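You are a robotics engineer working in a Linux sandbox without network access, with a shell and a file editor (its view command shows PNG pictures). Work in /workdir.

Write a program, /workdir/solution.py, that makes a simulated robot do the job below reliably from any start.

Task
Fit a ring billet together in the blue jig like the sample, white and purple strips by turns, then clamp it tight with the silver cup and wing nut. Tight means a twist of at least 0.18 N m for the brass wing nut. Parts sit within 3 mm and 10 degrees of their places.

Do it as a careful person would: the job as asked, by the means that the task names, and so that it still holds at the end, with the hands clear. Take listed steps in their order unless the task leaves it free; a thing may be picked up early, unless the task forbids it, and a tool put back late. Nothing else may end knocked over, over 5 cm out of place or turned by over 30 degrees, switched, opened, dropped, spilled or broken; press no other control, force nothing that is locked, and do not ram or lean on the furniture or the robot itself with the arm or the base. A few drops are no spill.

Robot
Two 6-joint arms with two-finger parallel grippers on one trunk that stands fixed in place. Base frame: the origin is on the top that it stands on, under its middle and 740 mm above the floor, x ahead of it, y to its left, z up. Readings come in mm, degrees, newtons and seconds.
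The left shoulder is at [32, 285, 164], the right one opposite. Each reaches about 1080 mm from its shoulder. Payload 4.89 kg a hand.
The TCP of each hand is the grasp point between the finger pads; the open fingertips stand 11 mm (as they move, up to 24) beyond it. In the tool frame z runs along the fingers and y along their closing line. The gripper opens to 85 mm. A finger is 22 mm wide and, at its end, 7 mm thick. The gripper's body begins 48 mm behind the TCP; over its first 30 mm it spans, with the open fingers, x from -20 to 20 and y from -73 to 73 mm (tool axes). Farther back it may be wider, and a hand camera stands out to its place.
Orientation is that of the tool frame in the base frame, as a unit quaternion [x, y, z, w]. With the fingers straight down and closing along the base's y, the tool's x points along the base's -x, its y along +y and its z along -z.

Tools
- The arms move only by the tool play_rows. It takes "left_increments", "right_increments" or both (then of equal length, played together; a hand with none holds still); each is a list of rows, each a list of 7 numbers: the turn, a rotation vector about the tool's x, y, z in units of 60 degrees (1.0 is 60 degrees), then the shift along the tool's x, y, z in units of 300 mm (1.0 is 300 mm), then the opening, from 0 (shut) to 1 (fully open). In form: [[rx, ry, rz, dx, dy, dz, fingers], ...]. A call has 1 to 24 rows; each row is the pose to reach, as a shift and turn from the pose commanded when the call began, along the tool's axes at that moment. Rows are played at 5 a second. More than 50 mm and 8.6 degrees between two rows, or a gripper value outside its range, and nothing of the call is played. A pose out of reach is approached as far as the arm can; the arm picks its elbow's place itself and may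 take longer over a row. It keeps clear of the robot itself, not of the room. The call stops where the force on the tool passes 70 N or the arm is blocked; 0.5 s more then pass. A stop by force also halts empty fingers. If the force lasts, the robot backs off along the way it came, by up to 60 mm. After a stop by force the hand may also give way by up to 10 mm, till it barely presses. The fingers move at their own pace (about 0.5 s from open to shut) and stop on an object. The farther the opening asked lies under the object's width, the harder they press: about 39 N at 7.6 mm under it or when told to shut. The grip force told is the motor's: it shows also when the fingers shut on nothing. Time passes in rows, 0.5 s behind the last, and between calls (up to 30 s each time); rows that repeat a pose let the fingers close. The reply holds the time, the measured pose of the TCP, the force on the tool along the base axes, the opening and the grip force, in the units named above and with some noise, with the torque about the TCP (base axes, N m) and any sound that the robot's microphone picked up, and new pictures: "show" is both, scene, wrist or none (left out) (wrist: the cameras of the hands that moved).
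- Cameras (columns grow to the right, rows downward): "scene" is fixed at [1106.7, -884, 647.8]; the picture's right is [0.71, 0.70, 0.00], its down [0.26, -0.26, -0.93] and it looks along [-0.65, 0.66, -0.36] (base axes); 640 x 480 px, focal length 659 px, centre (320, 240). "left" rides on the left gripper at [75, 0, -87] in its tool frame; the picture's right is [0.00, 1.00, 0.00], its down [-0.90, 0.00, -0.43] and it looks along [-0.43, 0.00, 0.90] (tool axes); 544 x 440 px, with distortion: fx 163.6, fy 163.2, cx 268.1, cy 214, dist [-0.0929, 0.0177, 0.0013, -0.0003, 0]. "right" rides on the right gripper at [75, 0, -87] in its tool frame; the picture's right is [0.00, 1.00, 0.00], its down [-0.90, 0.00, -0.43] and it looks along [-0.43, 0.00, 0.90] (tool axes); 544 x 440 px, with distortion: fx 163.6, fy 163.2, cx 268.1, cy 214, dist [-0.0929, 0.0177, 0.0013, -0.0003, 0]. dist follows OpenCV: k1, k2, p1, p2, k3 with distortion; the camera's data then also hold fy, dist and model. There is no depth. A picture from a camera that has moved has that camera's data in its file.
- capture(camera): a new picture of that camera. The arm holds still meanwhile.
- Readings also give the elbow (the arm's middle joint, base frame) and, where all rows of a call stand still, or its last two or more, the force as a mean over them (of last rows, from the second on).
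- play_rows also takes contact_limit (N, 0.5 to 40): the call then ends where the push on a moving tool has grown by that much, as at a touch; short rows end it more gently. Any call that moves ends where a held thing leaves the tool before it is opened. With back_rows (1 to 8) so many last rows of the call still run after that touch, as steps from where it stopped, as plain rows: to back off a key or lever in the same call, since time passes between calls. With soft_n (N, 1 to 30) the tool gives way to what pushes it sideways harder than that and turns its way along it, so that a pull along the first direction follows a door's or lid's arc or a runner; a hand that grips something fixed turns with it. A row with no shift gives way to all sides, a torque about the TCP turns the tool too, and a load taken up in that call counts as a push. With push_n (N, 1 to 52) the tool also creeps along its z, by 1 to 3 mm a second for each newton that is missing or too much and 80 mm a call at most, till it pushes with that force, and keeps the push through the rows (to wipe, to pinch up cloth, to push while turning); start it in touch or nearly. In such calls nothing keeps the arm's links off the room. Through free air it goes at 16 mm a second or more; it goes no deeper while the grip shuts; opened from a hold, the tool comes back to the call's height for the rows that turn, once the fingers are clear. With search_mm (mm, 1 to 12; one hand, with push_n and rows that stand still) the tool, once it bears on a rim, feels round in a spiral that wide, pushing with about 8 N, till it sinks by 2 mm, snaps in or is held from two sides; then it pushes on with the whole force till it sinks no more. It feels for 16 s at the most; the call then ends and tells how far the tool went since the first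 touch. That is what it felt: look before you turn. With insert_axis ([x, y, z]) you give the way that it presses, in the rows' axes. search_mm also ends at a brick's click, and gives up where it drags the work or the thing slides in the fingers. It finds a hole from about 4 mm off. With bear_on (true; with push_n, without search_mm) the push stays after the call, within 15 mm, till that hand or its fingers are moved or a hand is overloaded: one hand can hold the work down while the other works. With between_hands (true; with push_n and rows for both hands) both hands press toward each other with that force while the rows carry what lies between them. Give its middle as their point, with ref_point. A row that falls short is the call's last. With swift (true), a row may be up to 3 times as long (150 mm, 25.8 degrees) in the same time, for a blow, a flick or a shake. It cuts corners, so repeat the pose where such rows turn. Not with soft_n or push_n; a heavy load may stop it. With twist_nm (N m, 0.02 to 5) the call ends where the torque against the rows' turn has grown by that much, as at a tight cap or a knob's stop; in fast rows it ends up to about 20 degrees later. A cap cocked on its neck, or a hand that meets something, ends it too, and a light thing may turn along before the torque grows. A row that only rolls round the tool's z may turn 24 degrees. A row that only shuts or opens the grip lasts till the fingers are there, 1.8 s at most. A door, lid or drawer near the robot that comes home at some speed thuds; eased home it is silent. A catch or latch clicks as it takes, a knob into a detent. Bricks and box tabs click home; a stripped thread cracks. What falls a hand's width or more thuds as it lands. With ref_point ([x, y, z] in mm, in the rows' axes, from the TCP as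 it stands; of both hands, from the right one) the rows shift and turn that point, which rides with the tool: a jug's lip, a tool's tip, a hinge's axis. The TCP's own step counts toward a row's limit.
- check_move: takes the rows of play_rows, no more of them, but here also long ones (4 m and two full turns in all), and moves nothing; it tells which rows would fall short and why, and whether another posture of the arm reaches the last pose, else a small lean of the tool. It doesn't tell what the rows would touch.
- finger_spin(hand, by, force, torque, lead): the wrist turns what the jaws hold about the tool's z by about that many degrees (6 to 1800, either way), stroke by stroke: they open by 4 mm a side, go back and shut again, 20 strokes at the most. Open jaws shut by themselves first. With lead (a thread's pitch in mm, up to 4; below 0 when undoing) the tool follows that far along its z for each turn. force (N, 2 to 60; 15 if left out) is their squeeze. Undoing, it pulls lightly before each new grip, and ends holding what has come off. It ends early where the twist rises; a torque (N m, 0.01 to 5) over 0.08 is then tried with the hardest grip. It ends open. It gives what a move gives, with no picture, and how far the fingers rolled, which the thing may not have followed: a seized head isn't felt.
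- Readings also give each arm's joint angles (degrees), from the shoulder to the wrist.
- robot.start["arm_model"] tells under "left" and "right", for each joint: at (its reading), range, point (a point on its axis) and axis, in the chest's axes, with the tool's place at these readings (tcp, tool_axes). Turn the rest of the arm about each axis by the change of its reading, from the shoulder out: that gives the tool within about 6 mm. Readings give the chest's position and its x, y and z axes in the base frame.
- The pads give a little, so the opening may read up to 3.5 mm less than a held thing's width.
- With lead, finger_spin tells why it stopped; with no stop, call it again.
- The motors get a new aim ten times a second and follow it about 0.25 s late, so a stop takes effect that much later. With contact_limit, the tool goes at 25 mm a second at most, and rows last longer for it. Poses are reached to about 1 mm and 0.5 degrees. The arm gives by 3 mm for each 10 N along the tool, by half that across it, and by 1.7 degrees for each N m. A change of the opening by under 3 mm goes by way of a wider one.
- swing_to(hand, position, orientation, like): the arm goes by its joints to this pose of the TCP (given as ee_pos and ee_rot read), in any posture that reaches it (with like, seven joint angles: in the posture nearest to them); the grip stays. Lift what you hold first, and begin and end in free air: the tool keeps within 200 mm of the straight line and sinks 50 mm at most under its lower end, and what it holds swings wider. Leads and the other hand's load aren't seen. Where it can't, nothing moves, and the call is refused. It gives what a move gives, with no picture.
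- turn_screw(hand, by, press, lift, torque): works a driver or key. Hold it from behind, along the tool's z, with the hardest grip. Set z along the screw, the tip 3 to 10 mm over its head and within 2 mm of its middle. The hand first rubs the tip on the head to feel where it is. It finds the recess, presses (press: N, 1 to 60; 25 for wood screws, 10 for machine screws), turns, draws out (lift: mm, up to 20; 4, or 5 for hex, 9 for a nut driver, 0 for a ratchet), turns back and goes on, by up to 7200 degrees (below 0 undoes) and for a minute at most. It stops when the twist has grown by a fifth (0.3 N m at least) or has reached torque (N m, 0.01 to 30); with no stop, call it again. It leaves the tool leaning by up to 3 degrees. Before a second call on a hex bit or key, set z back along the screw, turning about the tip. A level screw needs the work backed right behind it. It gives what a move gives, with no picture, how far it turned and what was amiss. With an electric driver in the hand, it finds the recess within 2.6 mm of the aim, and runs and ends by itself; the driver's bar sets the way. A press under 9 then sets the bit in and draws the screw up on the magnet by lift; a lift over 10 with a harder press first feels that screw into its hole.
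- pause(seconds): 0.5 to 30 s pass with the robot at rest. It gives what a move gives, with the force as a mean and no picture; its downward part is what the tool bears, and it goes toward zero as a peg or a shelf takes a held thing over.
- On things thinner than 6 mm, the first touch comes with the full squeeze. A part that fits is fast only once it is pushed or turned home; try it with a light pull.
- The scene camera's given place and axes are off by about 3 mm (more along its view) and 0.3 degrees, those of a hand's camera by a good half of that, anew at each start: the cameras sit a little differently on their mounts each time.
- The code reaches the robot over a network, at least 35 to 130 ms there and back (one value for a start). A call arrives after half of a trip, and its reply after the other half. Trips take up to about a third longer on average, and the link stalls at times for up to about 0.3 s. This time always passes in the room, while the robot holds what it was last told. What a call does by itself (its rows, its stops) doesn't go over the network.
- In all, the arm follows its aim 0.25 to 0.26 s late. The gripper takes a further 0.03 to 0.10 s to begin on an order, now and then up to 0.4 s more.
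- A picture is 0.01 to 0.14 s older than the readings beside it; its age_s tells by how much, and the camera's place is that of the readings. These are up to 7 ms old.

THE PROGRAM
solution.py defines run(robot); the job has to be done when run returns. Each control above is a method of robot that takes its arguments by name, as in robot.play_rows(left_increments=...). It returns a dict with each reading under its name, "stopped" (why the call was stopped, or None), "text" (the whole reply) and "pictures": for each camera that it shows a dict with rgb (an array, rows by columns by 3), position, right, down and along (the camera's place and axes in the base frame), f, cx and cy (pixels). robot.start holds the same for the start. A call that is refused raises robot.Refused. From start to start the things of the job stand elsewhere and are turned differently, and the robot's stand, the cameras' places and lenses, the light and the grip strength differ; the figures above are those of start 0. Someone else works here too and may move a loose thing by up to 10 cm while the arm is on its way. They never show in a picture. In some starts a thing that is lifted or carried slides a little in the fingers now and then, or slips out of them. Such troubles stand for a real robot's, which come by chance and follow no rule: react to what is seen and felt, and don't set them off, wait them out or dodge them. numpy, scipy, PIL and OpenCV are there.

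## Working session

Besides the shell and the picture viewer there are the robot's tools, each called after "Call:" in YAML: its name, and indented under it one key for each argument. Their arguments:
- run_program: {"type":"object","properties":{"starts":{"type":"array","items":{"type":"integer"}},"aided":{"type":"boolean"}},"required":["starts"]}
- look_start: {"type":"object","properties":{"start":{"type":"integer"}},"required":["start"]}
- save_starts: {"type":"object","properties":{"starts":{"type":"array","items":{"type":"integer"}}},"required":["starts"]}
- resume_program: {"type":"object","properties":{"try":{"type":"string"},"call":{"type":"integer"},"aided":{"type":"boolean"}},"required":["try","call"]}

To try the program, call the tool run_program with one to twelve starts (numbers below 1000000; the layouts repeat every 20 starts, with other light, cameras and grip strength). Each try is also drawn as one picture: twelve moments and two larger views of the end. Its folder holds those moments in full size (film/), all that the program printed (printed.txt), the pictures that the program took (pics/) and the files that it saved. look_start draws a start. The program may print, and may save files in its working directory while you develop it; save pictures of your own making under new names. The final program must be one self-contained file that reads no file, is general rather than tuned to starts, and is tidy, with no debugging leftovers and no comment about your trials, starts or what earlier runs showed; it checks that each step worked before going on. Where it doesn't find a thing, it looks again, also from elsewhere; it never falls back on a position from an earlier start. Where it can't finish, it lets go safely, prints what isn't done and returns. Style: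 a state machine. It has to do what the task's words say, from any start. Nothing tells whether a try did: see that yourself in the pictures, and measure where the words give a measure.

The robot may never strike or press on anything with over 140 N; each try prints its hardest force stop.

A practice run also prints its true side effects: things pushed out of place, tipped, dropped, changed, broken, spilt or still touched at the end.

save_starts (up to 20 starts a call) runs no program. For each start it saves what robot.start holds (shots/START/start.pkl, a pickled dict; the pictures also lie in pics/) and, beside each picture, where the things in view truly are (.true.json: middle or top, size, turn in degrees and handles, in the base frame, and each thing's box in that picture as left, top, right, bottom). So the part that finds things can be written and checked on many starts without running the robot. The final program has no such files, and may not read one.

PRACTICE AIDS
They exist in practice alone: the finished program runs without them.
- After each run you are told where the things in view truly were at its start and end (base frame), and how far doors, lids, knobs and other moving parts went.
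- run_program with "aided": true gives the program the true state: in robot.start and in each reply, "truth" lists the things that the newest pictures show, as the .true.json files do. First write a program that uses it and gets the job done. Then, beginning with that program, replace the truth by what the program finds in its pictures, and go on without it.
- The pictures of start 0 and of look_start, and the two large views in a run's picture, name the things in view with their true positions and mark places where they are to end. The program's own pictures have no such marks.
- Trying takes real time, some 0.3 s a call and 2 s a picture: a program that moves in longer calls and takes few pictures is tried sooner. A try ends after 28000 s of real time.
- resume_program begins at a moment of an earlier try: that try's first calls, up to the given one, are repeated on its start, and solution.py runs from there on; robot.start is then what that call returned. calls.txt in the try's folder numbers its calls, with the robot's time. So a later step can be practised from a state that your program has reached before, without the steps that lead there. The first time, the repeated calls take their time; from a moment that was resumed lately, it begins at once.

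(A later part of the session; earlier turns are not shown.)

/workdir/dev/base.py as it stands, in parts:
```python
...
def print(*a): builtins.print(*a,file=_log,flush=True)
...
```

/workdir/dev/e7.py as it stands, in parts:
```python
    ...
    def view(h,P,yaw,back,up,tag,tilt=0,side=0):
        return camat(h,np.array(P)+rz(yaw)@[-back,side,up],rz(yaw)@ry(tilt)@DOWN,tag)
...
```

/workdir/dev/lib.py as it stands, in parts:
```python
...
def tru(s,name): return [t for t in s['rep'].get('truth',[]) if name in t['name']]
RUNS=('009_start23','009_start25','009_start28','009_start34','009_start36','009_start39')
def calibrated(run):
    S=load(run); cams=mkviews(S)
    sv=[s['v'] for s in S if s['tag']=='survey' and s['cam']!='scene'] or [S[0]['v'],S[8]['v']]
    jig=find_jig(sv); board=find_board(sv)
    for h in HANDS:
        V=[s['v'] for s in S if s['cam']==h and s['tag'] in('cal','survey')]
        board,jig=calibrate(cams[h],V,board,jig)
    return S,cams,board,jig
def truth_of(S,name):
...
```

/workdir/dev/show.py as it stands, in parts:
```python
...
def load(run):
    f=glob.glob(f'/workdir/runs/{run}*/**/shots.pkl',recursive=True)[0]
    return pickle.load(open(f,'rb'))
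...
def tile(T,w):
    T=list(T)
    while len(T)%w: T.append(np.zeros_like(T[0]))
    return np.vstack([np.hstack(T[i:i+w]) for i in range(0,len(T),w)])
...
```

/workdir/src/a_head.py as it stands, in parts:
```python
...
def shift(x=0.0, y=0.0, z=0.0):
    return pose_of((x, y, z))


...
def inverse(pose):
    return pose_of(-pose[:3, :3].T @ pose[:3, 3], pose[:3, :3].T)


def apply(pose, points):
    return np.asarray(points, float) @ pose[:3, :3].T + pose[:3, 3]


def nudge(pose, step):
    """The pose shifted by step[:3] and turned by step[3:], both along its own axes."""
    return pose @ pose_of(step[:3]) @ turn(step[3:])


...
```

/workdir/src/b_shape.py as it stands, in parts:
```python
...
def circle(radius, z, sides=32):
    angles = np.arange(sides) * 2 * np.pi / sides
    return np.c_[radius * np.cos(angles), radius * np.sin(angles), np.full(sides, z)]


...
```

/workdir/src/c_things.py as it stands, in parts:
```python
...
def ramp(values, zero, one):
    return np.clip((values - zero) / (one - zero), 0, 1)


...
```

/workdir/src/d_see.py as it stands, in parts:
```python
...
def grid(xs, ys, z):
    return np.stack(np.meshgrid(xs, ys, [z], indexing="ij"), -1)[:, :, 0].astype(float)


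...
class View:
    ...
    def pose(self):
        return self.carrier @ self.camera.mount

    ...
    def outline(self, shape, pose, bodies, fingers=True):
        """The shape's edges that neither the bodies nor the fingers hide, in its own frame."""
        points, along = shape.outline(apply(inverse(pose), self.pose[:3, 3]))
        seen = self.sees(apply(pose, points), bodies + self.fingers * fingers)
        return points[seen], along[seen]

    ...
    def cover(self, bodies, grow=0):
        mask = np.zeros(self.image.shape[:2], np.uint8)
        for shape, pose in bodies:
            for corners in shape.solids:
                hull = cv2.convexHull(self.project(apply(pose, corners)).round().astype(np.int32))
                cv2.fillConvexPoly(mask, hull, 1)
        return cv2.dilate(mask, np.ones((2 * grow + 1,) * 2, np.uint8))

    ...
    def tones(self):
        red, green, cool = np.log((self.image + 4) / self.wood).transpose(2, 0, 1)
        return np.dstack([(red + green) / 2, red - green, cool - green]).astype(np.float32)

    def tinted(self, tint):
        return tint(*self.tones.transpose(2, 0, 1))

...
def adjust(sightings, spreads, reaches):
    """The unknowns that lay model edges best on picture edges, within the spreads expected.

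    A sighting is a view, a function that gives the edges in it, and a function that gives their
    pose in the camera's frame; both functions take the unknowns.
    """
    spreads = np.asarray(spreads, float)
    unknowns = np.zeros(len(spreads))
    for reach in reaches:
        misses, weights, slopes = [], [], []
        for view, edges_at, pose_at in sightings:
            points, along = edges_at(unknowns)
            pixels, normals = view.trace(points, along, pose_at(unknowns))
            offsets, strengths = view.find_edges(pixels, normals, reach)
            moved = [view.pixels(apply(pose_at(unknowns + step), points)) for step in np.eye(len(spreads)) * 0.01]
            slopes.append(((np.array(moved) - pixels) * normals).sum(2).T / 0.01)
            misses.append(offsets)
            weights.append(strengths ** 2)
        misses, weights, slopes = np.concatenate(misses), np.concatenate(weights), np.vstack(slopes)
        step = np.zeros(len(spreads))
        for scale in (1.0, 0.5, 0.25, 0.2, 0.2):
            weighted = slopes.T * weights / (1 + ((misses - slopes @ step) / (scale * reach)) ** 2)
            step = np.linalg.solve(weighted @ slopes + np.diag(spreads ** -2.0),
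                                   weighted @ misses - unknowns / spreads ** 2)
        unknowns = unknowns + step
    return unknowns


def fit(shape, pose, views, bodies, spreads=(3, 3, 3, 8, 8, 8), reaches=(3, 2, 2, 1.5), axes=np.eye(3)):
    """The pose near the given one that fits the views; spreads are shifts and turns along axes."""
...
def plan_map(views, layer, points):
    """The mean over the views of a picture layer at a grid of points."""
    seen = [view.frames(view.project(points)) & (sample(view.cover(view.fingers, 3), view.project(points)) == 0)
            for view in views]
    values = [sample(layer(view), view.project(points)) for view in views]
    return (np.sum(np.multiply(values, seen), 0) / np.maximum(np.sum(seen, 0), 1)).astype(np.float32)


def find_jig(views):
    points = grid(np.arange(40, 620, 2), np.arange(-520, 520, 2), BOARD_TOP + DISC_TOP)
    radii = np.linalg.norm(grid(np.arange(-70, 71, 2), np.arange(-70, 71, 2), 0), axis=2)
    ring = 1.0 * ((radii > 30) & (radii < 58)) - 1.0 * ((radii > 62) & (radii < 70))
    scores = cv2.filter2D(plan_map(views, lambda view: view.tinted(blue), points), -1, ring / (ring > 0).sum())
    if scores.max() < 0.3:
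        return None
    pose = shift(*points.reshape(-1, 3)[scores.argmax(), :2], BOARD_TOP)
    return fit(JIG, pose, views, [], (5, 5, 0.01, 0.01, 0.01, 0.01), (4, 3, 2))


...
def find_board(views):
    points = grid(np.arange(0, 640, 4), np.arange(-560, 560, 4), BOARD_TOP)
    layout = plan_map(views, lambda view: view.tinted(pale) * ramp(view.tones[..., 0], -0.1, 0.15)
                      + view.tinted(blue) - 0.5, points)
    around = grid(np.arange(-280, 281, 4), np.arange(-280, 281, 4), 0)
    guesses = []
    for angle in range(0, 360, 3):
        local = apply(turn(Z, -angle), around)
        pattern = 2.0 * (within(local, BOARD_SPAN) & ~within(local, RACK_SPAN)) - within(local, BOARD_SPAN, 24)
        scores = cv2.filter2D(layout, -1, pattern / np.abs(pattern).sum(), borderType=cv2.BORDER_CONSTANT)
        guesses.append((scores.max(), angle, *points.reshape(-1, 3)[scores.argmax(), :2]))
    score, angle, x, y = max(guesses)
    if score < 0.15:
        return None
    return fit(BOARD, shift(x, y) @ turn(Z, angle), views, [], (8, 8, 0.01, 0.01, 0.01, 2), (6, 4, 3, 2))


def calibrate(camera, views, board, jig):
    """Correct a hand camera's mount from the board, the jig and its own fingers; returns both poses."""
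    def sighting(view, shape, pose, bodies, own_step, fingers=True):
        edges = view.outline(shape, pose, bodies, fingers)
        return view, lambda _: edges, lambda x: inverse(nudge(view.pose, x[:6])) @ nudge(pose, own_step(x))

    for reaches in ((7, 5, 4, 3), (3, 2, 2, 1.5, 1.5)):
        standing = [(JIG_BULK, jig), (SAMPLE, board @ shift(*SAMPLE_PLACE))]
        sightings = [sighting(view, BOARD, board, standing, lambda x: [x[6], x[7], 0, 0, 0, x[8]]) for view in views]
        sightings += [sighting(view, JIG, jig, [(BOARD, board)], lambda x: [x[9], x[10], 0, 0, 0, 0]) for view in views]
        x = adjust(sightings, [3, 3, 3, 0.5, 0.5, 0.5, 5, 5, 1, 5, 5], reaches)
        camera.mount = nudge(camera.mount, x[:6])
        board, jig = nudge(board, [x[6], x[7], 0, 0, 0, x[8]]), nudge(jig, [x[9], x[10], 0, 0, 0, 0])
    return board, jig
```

View /workdir/v/a.png

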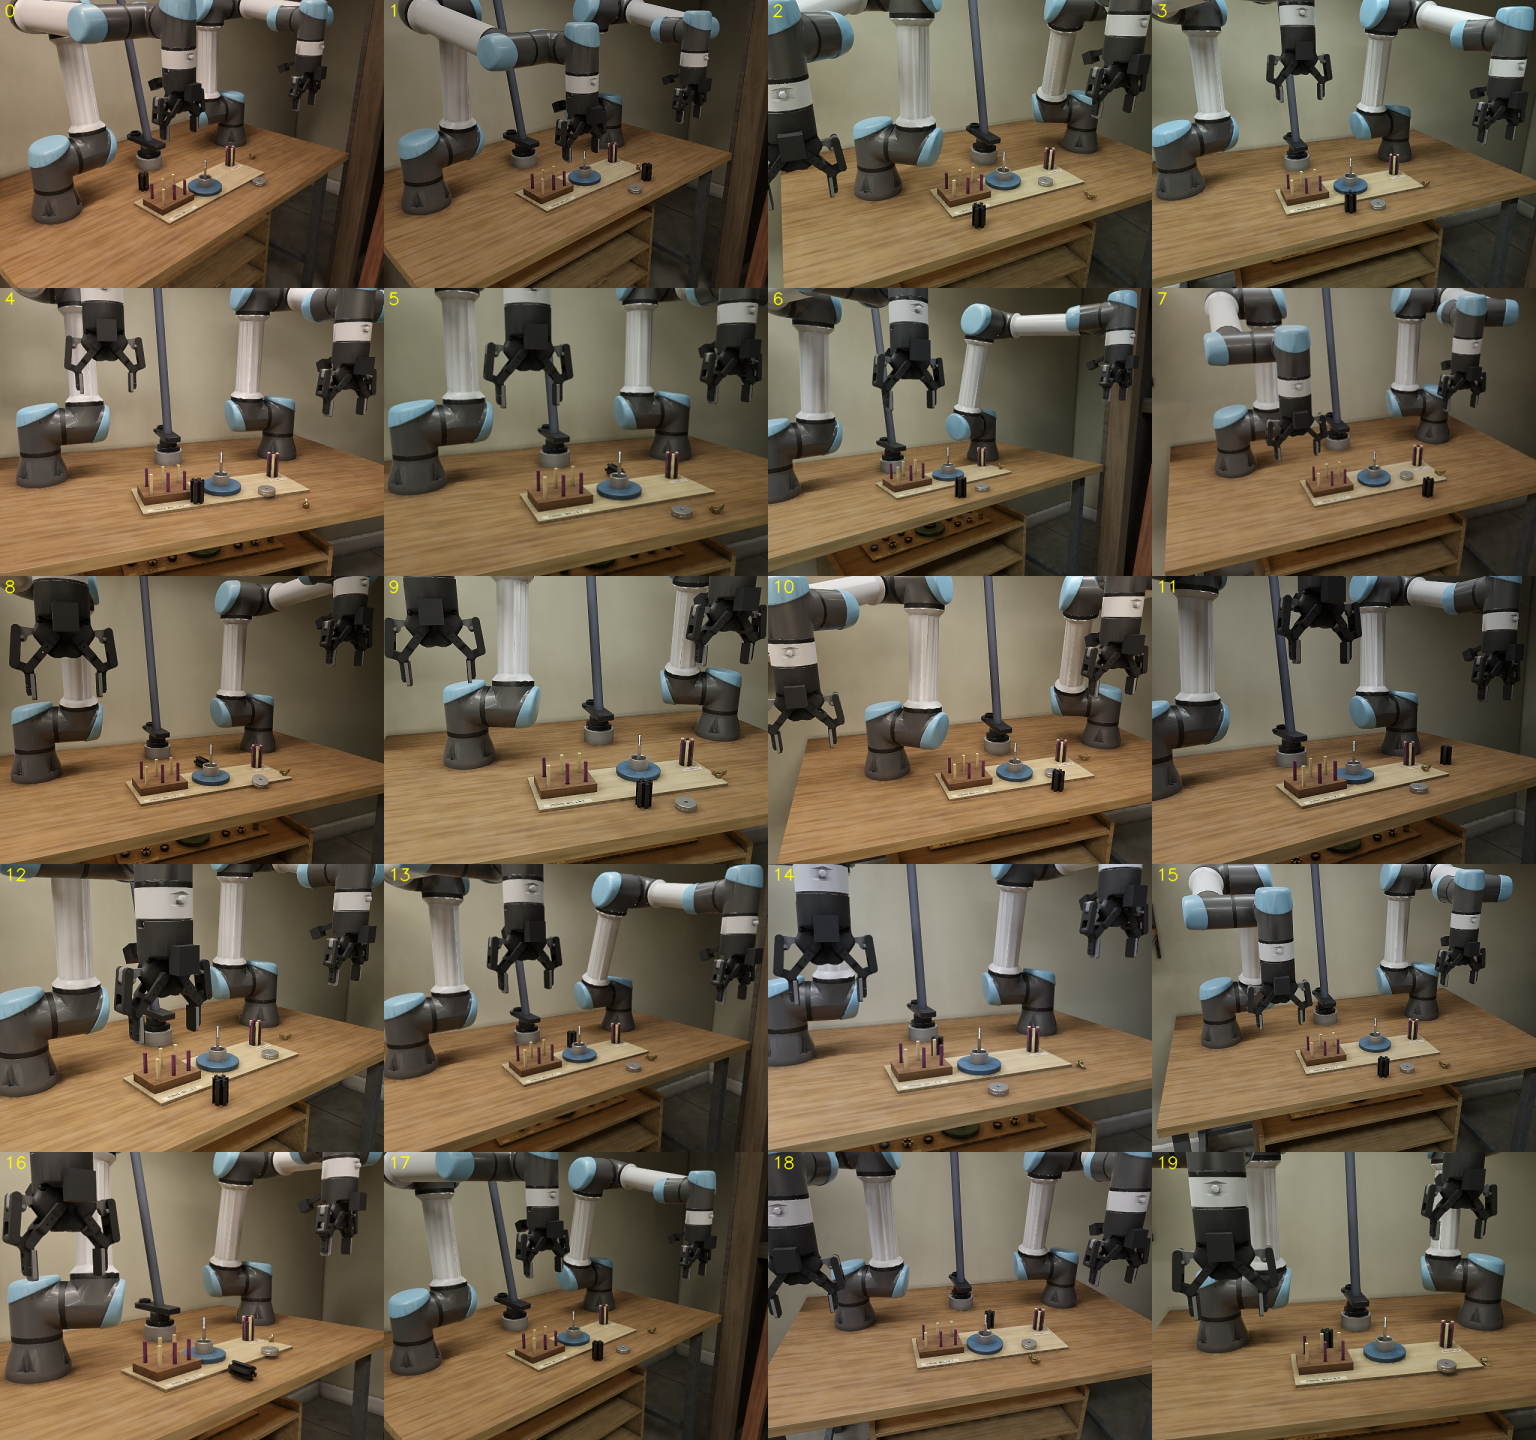

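```bash
cd /workdir && python3 - <<'EOF'
import re
s=open('src/d_see.py').read()
i=s.index('def calibrate(')
s=s[:i]+'''def calibrate(views, board, jig):
    """Correct the cameras' mounts from their views of the board and the jig; returns both poses."""
    cameras = list(dict.fromkeys(view.camera for view in views))

    def sighting(view, shape, pose, bodies, first):
        edges, own = view.outline(shape, pose, bodies), 12 + 6 * cameras.index(view.camera)
        return view, lambda _: edges, lambda x: inverse(nudge(view.pose, x[own:own + 6])) @ nudge(pose, x[first:first + 6])

    for reaches in ((7, 5, 4, 3), (3, 2, 2, 1.5, 1.5)):
        standing = [(JIG_BULK, jig), (SAMPLE, board @ shift(*SAMPLE_PLACE))]
        sightings = [sighting(view, BOARD, board, standing, 0) for view in views]
        sightings += [sighting(view, JIG, jig, [(BOARD, board)], 6) for view in views]
        spreads = (5, 5, 0, 0, 0, 1) + (5, 5, 0, 0, 0, 0) + (3, 3, 3, 0.5, 0.5, 0.5) * len(cameras)
        steps = adjust(sightings, spreads, reaches).reshape(-1, 6)
        board, jig = nudge(board, steps[0]), nudge(jig, steps[1])
        for camera, step in zip(cameras, steps[2:]):
            camera.mount = nudge(camera.mount, step)
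    return board, jig
'''
s=s.replace("spreads = np.asarray(spreads, float)\n","spreads = np.maximum(spreads, 1e-4)\n")
s=s.replace("(5, 5, 0.01, 0.01, 0.01, 0.01)","(5, 5, 0, 0, 0, 0)").replace("(8, 8, 0.01, 0.01, 0.01, 2)","(8, 8, 0, 0, 0, 2)")
open('src/d_see.py','w').write(s)
s=open('dev/lib.py').read()
s=s.replace('''    for h in HANDS:
        V=[s['v'] for s in S if s['cam']==h and s['tag'] in('cal','survey')]
        board,jig=calibrate(cams[h],V,board,jig)
''','''    board,jig=calibrate([s['v'] for s in S if s['tag'] in('cal','survey')],board,jig)
''')
open('dev/lib.py','w').write(s)
EOF
cd dev && cat > t9.py <<'EOF'
from lib import *
T=[]; P=pickle.load(open('poses.pkl','rb'))
def odd(v):
    # difference from the local median at a fixed size
    t=v.tones; q=np.clip(t*[60,250,250]+[170,128,128],0,255).astype('u1')
    d=(q.astype('f4')-cv2.medianBlur(q,25))/[60,250,250]
    return d
for run in RUNS:
    t0=time.time(); S,cams,board,jig=calibrated(run); print(run,board[:2,3],jig[:2,3],time.time()-t0)
    bodies=[(BOARD,board),(JIG_BULK,jig),(SAMPLE,board@shift(*SAMPLE_PLACE))]
    sv=S[2]['v']
    for t in tru(S[2],'strip')[:3]:
        p=shift(*t['centre'][:2],9); f=fit(STRIP,p,[sv],bodies,(2,2,0,0,0,3),axes=sv.pose[:3,:3]); print('   ',(apply(f,STRIP.middle)-apply(p,STRIP.middle))@sv.pose[:3,:3],end='')
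    print()
    for s in S[:3]+[s for s in S if s['tag']=='nut'][1:3]:
        v=s['v']; m=cv2.erode(v.cover([(NUT,P[run,'nut'])]),np.ones((1,1),'u1'))>0; d=odd(v)[m]
        print('  ',s['tag'],s['cam'],m.sum(),np.percentile(v.tones[m],[15,50,85],axis=0).T.ravel(),np.percentile(d,[15,50,85],axis=0).T.ravel())
    pts=grid(np.arange(40,620,2),np.arange(-400,600,2),10)
    V=[s['v'] for s in S if s['tag'] in('cal','survey')]
    row=[]
    for f in (lambda v:v.tinted(brass), lambda v: ramp(np.abs(odd(v)[...,0]),.12,.4).astype('f4'), lambda v: (v.tinted(brass)*ramp(np.abs(odd(v)[...,0]),.12,.4)).astype('f4')):
        im=cv2.cvtColor((plan_map(V,f,pts)*255).astype('u1'),cv2.COLOR_GRAY2BGR); c=P[run,'nut'][:2,3]
        cv2.circle(im,(int((c[1]+400)/2),int((c[0]-40)/2)),18,(0,0,255)); T.append(im)
cv2.imwrite('/workdir/v/a.png',tile(T,3))
EOF
python3 t9.py
```

```text
009_start23 [282.01 109.79] [281.94 109.95] 1.6436121463775635
    [ 0.02 -0.69  0.  ]    [-0.29  0.68 -0.  ]    [-0.47 -0.83  0.  ]
   survey left 112 [-0.75 -0.6  -0.33 -0.    0.03  0.06 -0.26 -0.13 -0.05] [-0.42 -0.25 -0.07 -0.04 -0.    0.01 -0.21 -0.08  0.01]
   survey right 129 [-0.78 -0.51 -0.3  -0.03  0.05  0.07 -0.29 -0.14 -0.08] [-0.45 -0.18  0.03 -0.08 -0.    0.02 -0.2  -0.04  0.03]
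   survey scene 87 [-0.83 -0.54 -0.3  -0.06  0.01  0.09 -0.3  -0.09 -0.  ] [-0.5  -0.23  0.03 -0.08 -0.02  0.06 -0.26 -0.05  0.04]
   nut left 500 [-0.76 -0.41 -0.22 -0.06 -0.04  0.01 -0.21 -0.09  0.06] [-0.54 -0.1   0.   -0.03 -0.01  0.05 -0.19 -0.08  0.02]
   nut left 337 [-0.74 -0.14  0.09 -0.09 -0.03  0.06 -0.26 -0.05  0.01] [-0.66 -0.1   0.08 -0.07 -0.    0.08 -0.28 -0.04  0.  ]
009_start25 [331.99  59.68] [331.93  60.  ] 1.5075089931488037
    [-0.11 -0.17  0.  ]    [-0.4  -0.06  0.  ]    [ 0.23 -0.29  0.  ]
   survey left 96 [-0.41 -0.13  0.11 -0.07 -0.01  0.08 -0.22 -0.05  0.02] [-0.46 -0.17  0.07 -0.06  0.01  0.09 -0.24 -0.07  0.  ]
   survey right 83 [-0.47 -0.23 -0.01 -0.02  0.01  0.08 -0.25 -0.15 -0.07] [-0.46 -0.22  0.   -0.03  0.    0.06 -0.18 -0.07  0.01]
   survey scene 276 [-0.64 -0.44  0.03 -0.06  0.04  0.11 -0.37 -0.19  0.01] [-0.67 -0.44  0.01 -0.05  0.06  0.13 -0.37 -0.19  0.  ]
   nut left 460 [-0.55  0.27  0.6  -0.19 -0.16 -0.05 -0.02  0.16  0.21] [-0.65  0.18  0.52 -0.12 -0.08  0.03 -0.17  0.    0.04]
   nut left 379 [-0.63 -0.09  0.43 -0.12 -0.03  0.14 -0.42 -0.06  0.06] [-0.72 -0.23  0.28 -0.1  -0.    0.17 -0.48 -0.12  0.  ]
009_start28 [332.04  59.75] [332.    60.03] 1.574404239654541
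    [-0.18 -0.04  0.  ]    [-0.63  0.19 -0.  ]    [ 0.26 -0.03  0.  ]
   survey left 96 [-0.49 -0.28 -0.12 -0.08 -0.05  0.   -0.18 -0.08 -0.03] [-0.35 -0.15 -0.   -0.05  0.    0.03 -0.15 -0.08 -0.01]
   survey right 99 [-0.62 -0.4  -0.15 -0.05  0.01  0.04 -0.28 -0.15 -0.07] [-0.47 -0.27 -0.02 -0.05 -0.01  0.04 -0.2  -0.07  0.01]
   survey scene 245 [-0.59 -0.45 -0.22 -0.06  0.01  0.07 -0.36 -0.21 -0.05] [-0.32 -0.15  0.1  -0.06  0.01  0.09 -0.31 -0.18  0.01]
   nut left 413 [-0.47  0.28  0.59 -0.18 -0.15 -0.07 -0.07  0.08  0.15] [-0.62  0.13  0.37 -0.05 -0.02  0.04 -0.18 -0.03  0.03]
   nut left 335 [-0.57  0.11  0.43 -0.15 -0.11  0.01 -0.27 -0.02  0.04] [-0.68 -0.15  0.18 -0.02  0.01  0.11 -0.33 -0.08 -0.01]
009_start34 [332.01  59.74] [353.02  49.96] 1.5030765533447266
    [-0.43 -0.05 -0.  ]    [-0.76  0.17 -0.  ]    [ 0.46 -0.04  0.  ]
   survey left 102 [-0.61 -0.42 -0.28 -0.01  0.03  0.07 -0.26 -0.15 -0.1 ] [-0.4  -0.22 -0.12 -0.04 -0.01  0.03 -0.2  -0.09 -0.04]
   survey right 87 [-0.41 -0.02  0.16 -0.11 -0.06  0.03 -0.17 -0.06  0.01] [-0.27  0.02  0.23 -0.14 -0.1   0.   -0.06  0.05  0.12]
   survey scene 162 [-0.61 -0.25  0.1  -0.14 -0.05  0.04 -0.19 -0.04  0.11] [-0.5  -0.12  0.28 -0.15 -0.06  0.04 -0.18 -0.03  0.12]
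   nut left 740 [-0.72 -0.54 -0.13 -0.04  0.01  0.03 -0.26 -0.19 -0.02] [-0.48 -0.18 -0.02 -0.    0.03  0.06 -0.26 -0.14 -0.05]
   nut left 470 [-0.62 -0.51 -0.18 -0.02  0.    0.04 -0.24 -0.17 -0.03] [-0.48 -0.28 -0.1   0.    0.02  0.06 -0.26 -0.18 -0.06]
009_start36 [282.22 -40.09] [269.04 -69.04] 1.5336198806762695
    [ 0.31 -0.69  0.  ]    [0.   0.36 0.  ]    [ 0.11 -0.71  0.  ]
   survey left 101 [ 0.02  0.35  0.5  -0.2  -0.17 -0.13  0.05  0.12  0.16] [-0.13  0.12  0.28 -0.07 -0.06 -0.02 -0.03  0.04  0.07]
   survey right 114 [-0.41 -0.26 -0.13 -0.06 -0.03  0.   -0.18 -0.13 -0.05] [-0.42 -0.18 -0.07 -0.03 -0.01  0.06 -0.19 -0.08 -0.02]
   survey scene 89 [-0.51 -0.26  0.08 -0.07 -0.02  0.05 -0.3  -0.1   0.02] [-0.6  -0.35  0.01 -0.04  0.01  0.08 -0.31 -0.14  0.01]
   nut left 404 [-0.24  0.45  0.71 -0.25 -0.2  -0.1   0.04  0.17  0.23] [-0.43  0.19  0.42 -0.09 -0.06  0.03 -0.1   0.02  0.07]
   nut left 299 [-0.35  0.22  0.46 -0.17 -0.14 -0.02 -0.16  0.03  0.09] [-0.47 -0.02  0.23 -0.04 -0.    0.08 -0.24 -0.06  0.  ]
009_start39 [282.16   9.78] [249.98  21.01] 1.427093744277954
    [-0.97 -0.23 -0.  ]    [-0.48 -0.42  0.  ]    [ 0.31 -0.1   0.  ]
   survey left 135 [-0.44 -0.01  0.37 -0.12 -0.08 -0.03 -0.1  -0.01  0.03] [-0.3   0.15  0.53 -0.12 -0.08 -0.   -0.11 -0.02  0.04]
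   survey right 148 [-0.6  -0.5  -0.39 -0.02  0.01  0.04 -0.25 -0.18 -0.12] [-0.3  -0.18 -0.07 -0.05 -0.02  0.02 -0.16 -0.08 -0.05]
   survey scene 215 [-0.46 -0.27  0.01 -0.13 -0.05  0.01 -0.19 -0.07  0.04] [-0.28 -0.08  0.18 -0.13 -0.06  0.01 -0.16 -0.03  0.09]
   nut left 719 [-0.2   0.44  0.61 -0.17 -0.15 -0.06 -0.09  0.05  0.11] [-0.15  0.42  0.57 -0.1  -0.07  0.01 -0.17 -0.02  0.01]
   nut left 427 [-0.39  0.24  0.55 -0.15 -0.11 -0.02 -0.18  0.    0.06] [-0.35  0.25  0.62 -0.11 -0.07  0.03 -0.22 -0.04  0.01]
```

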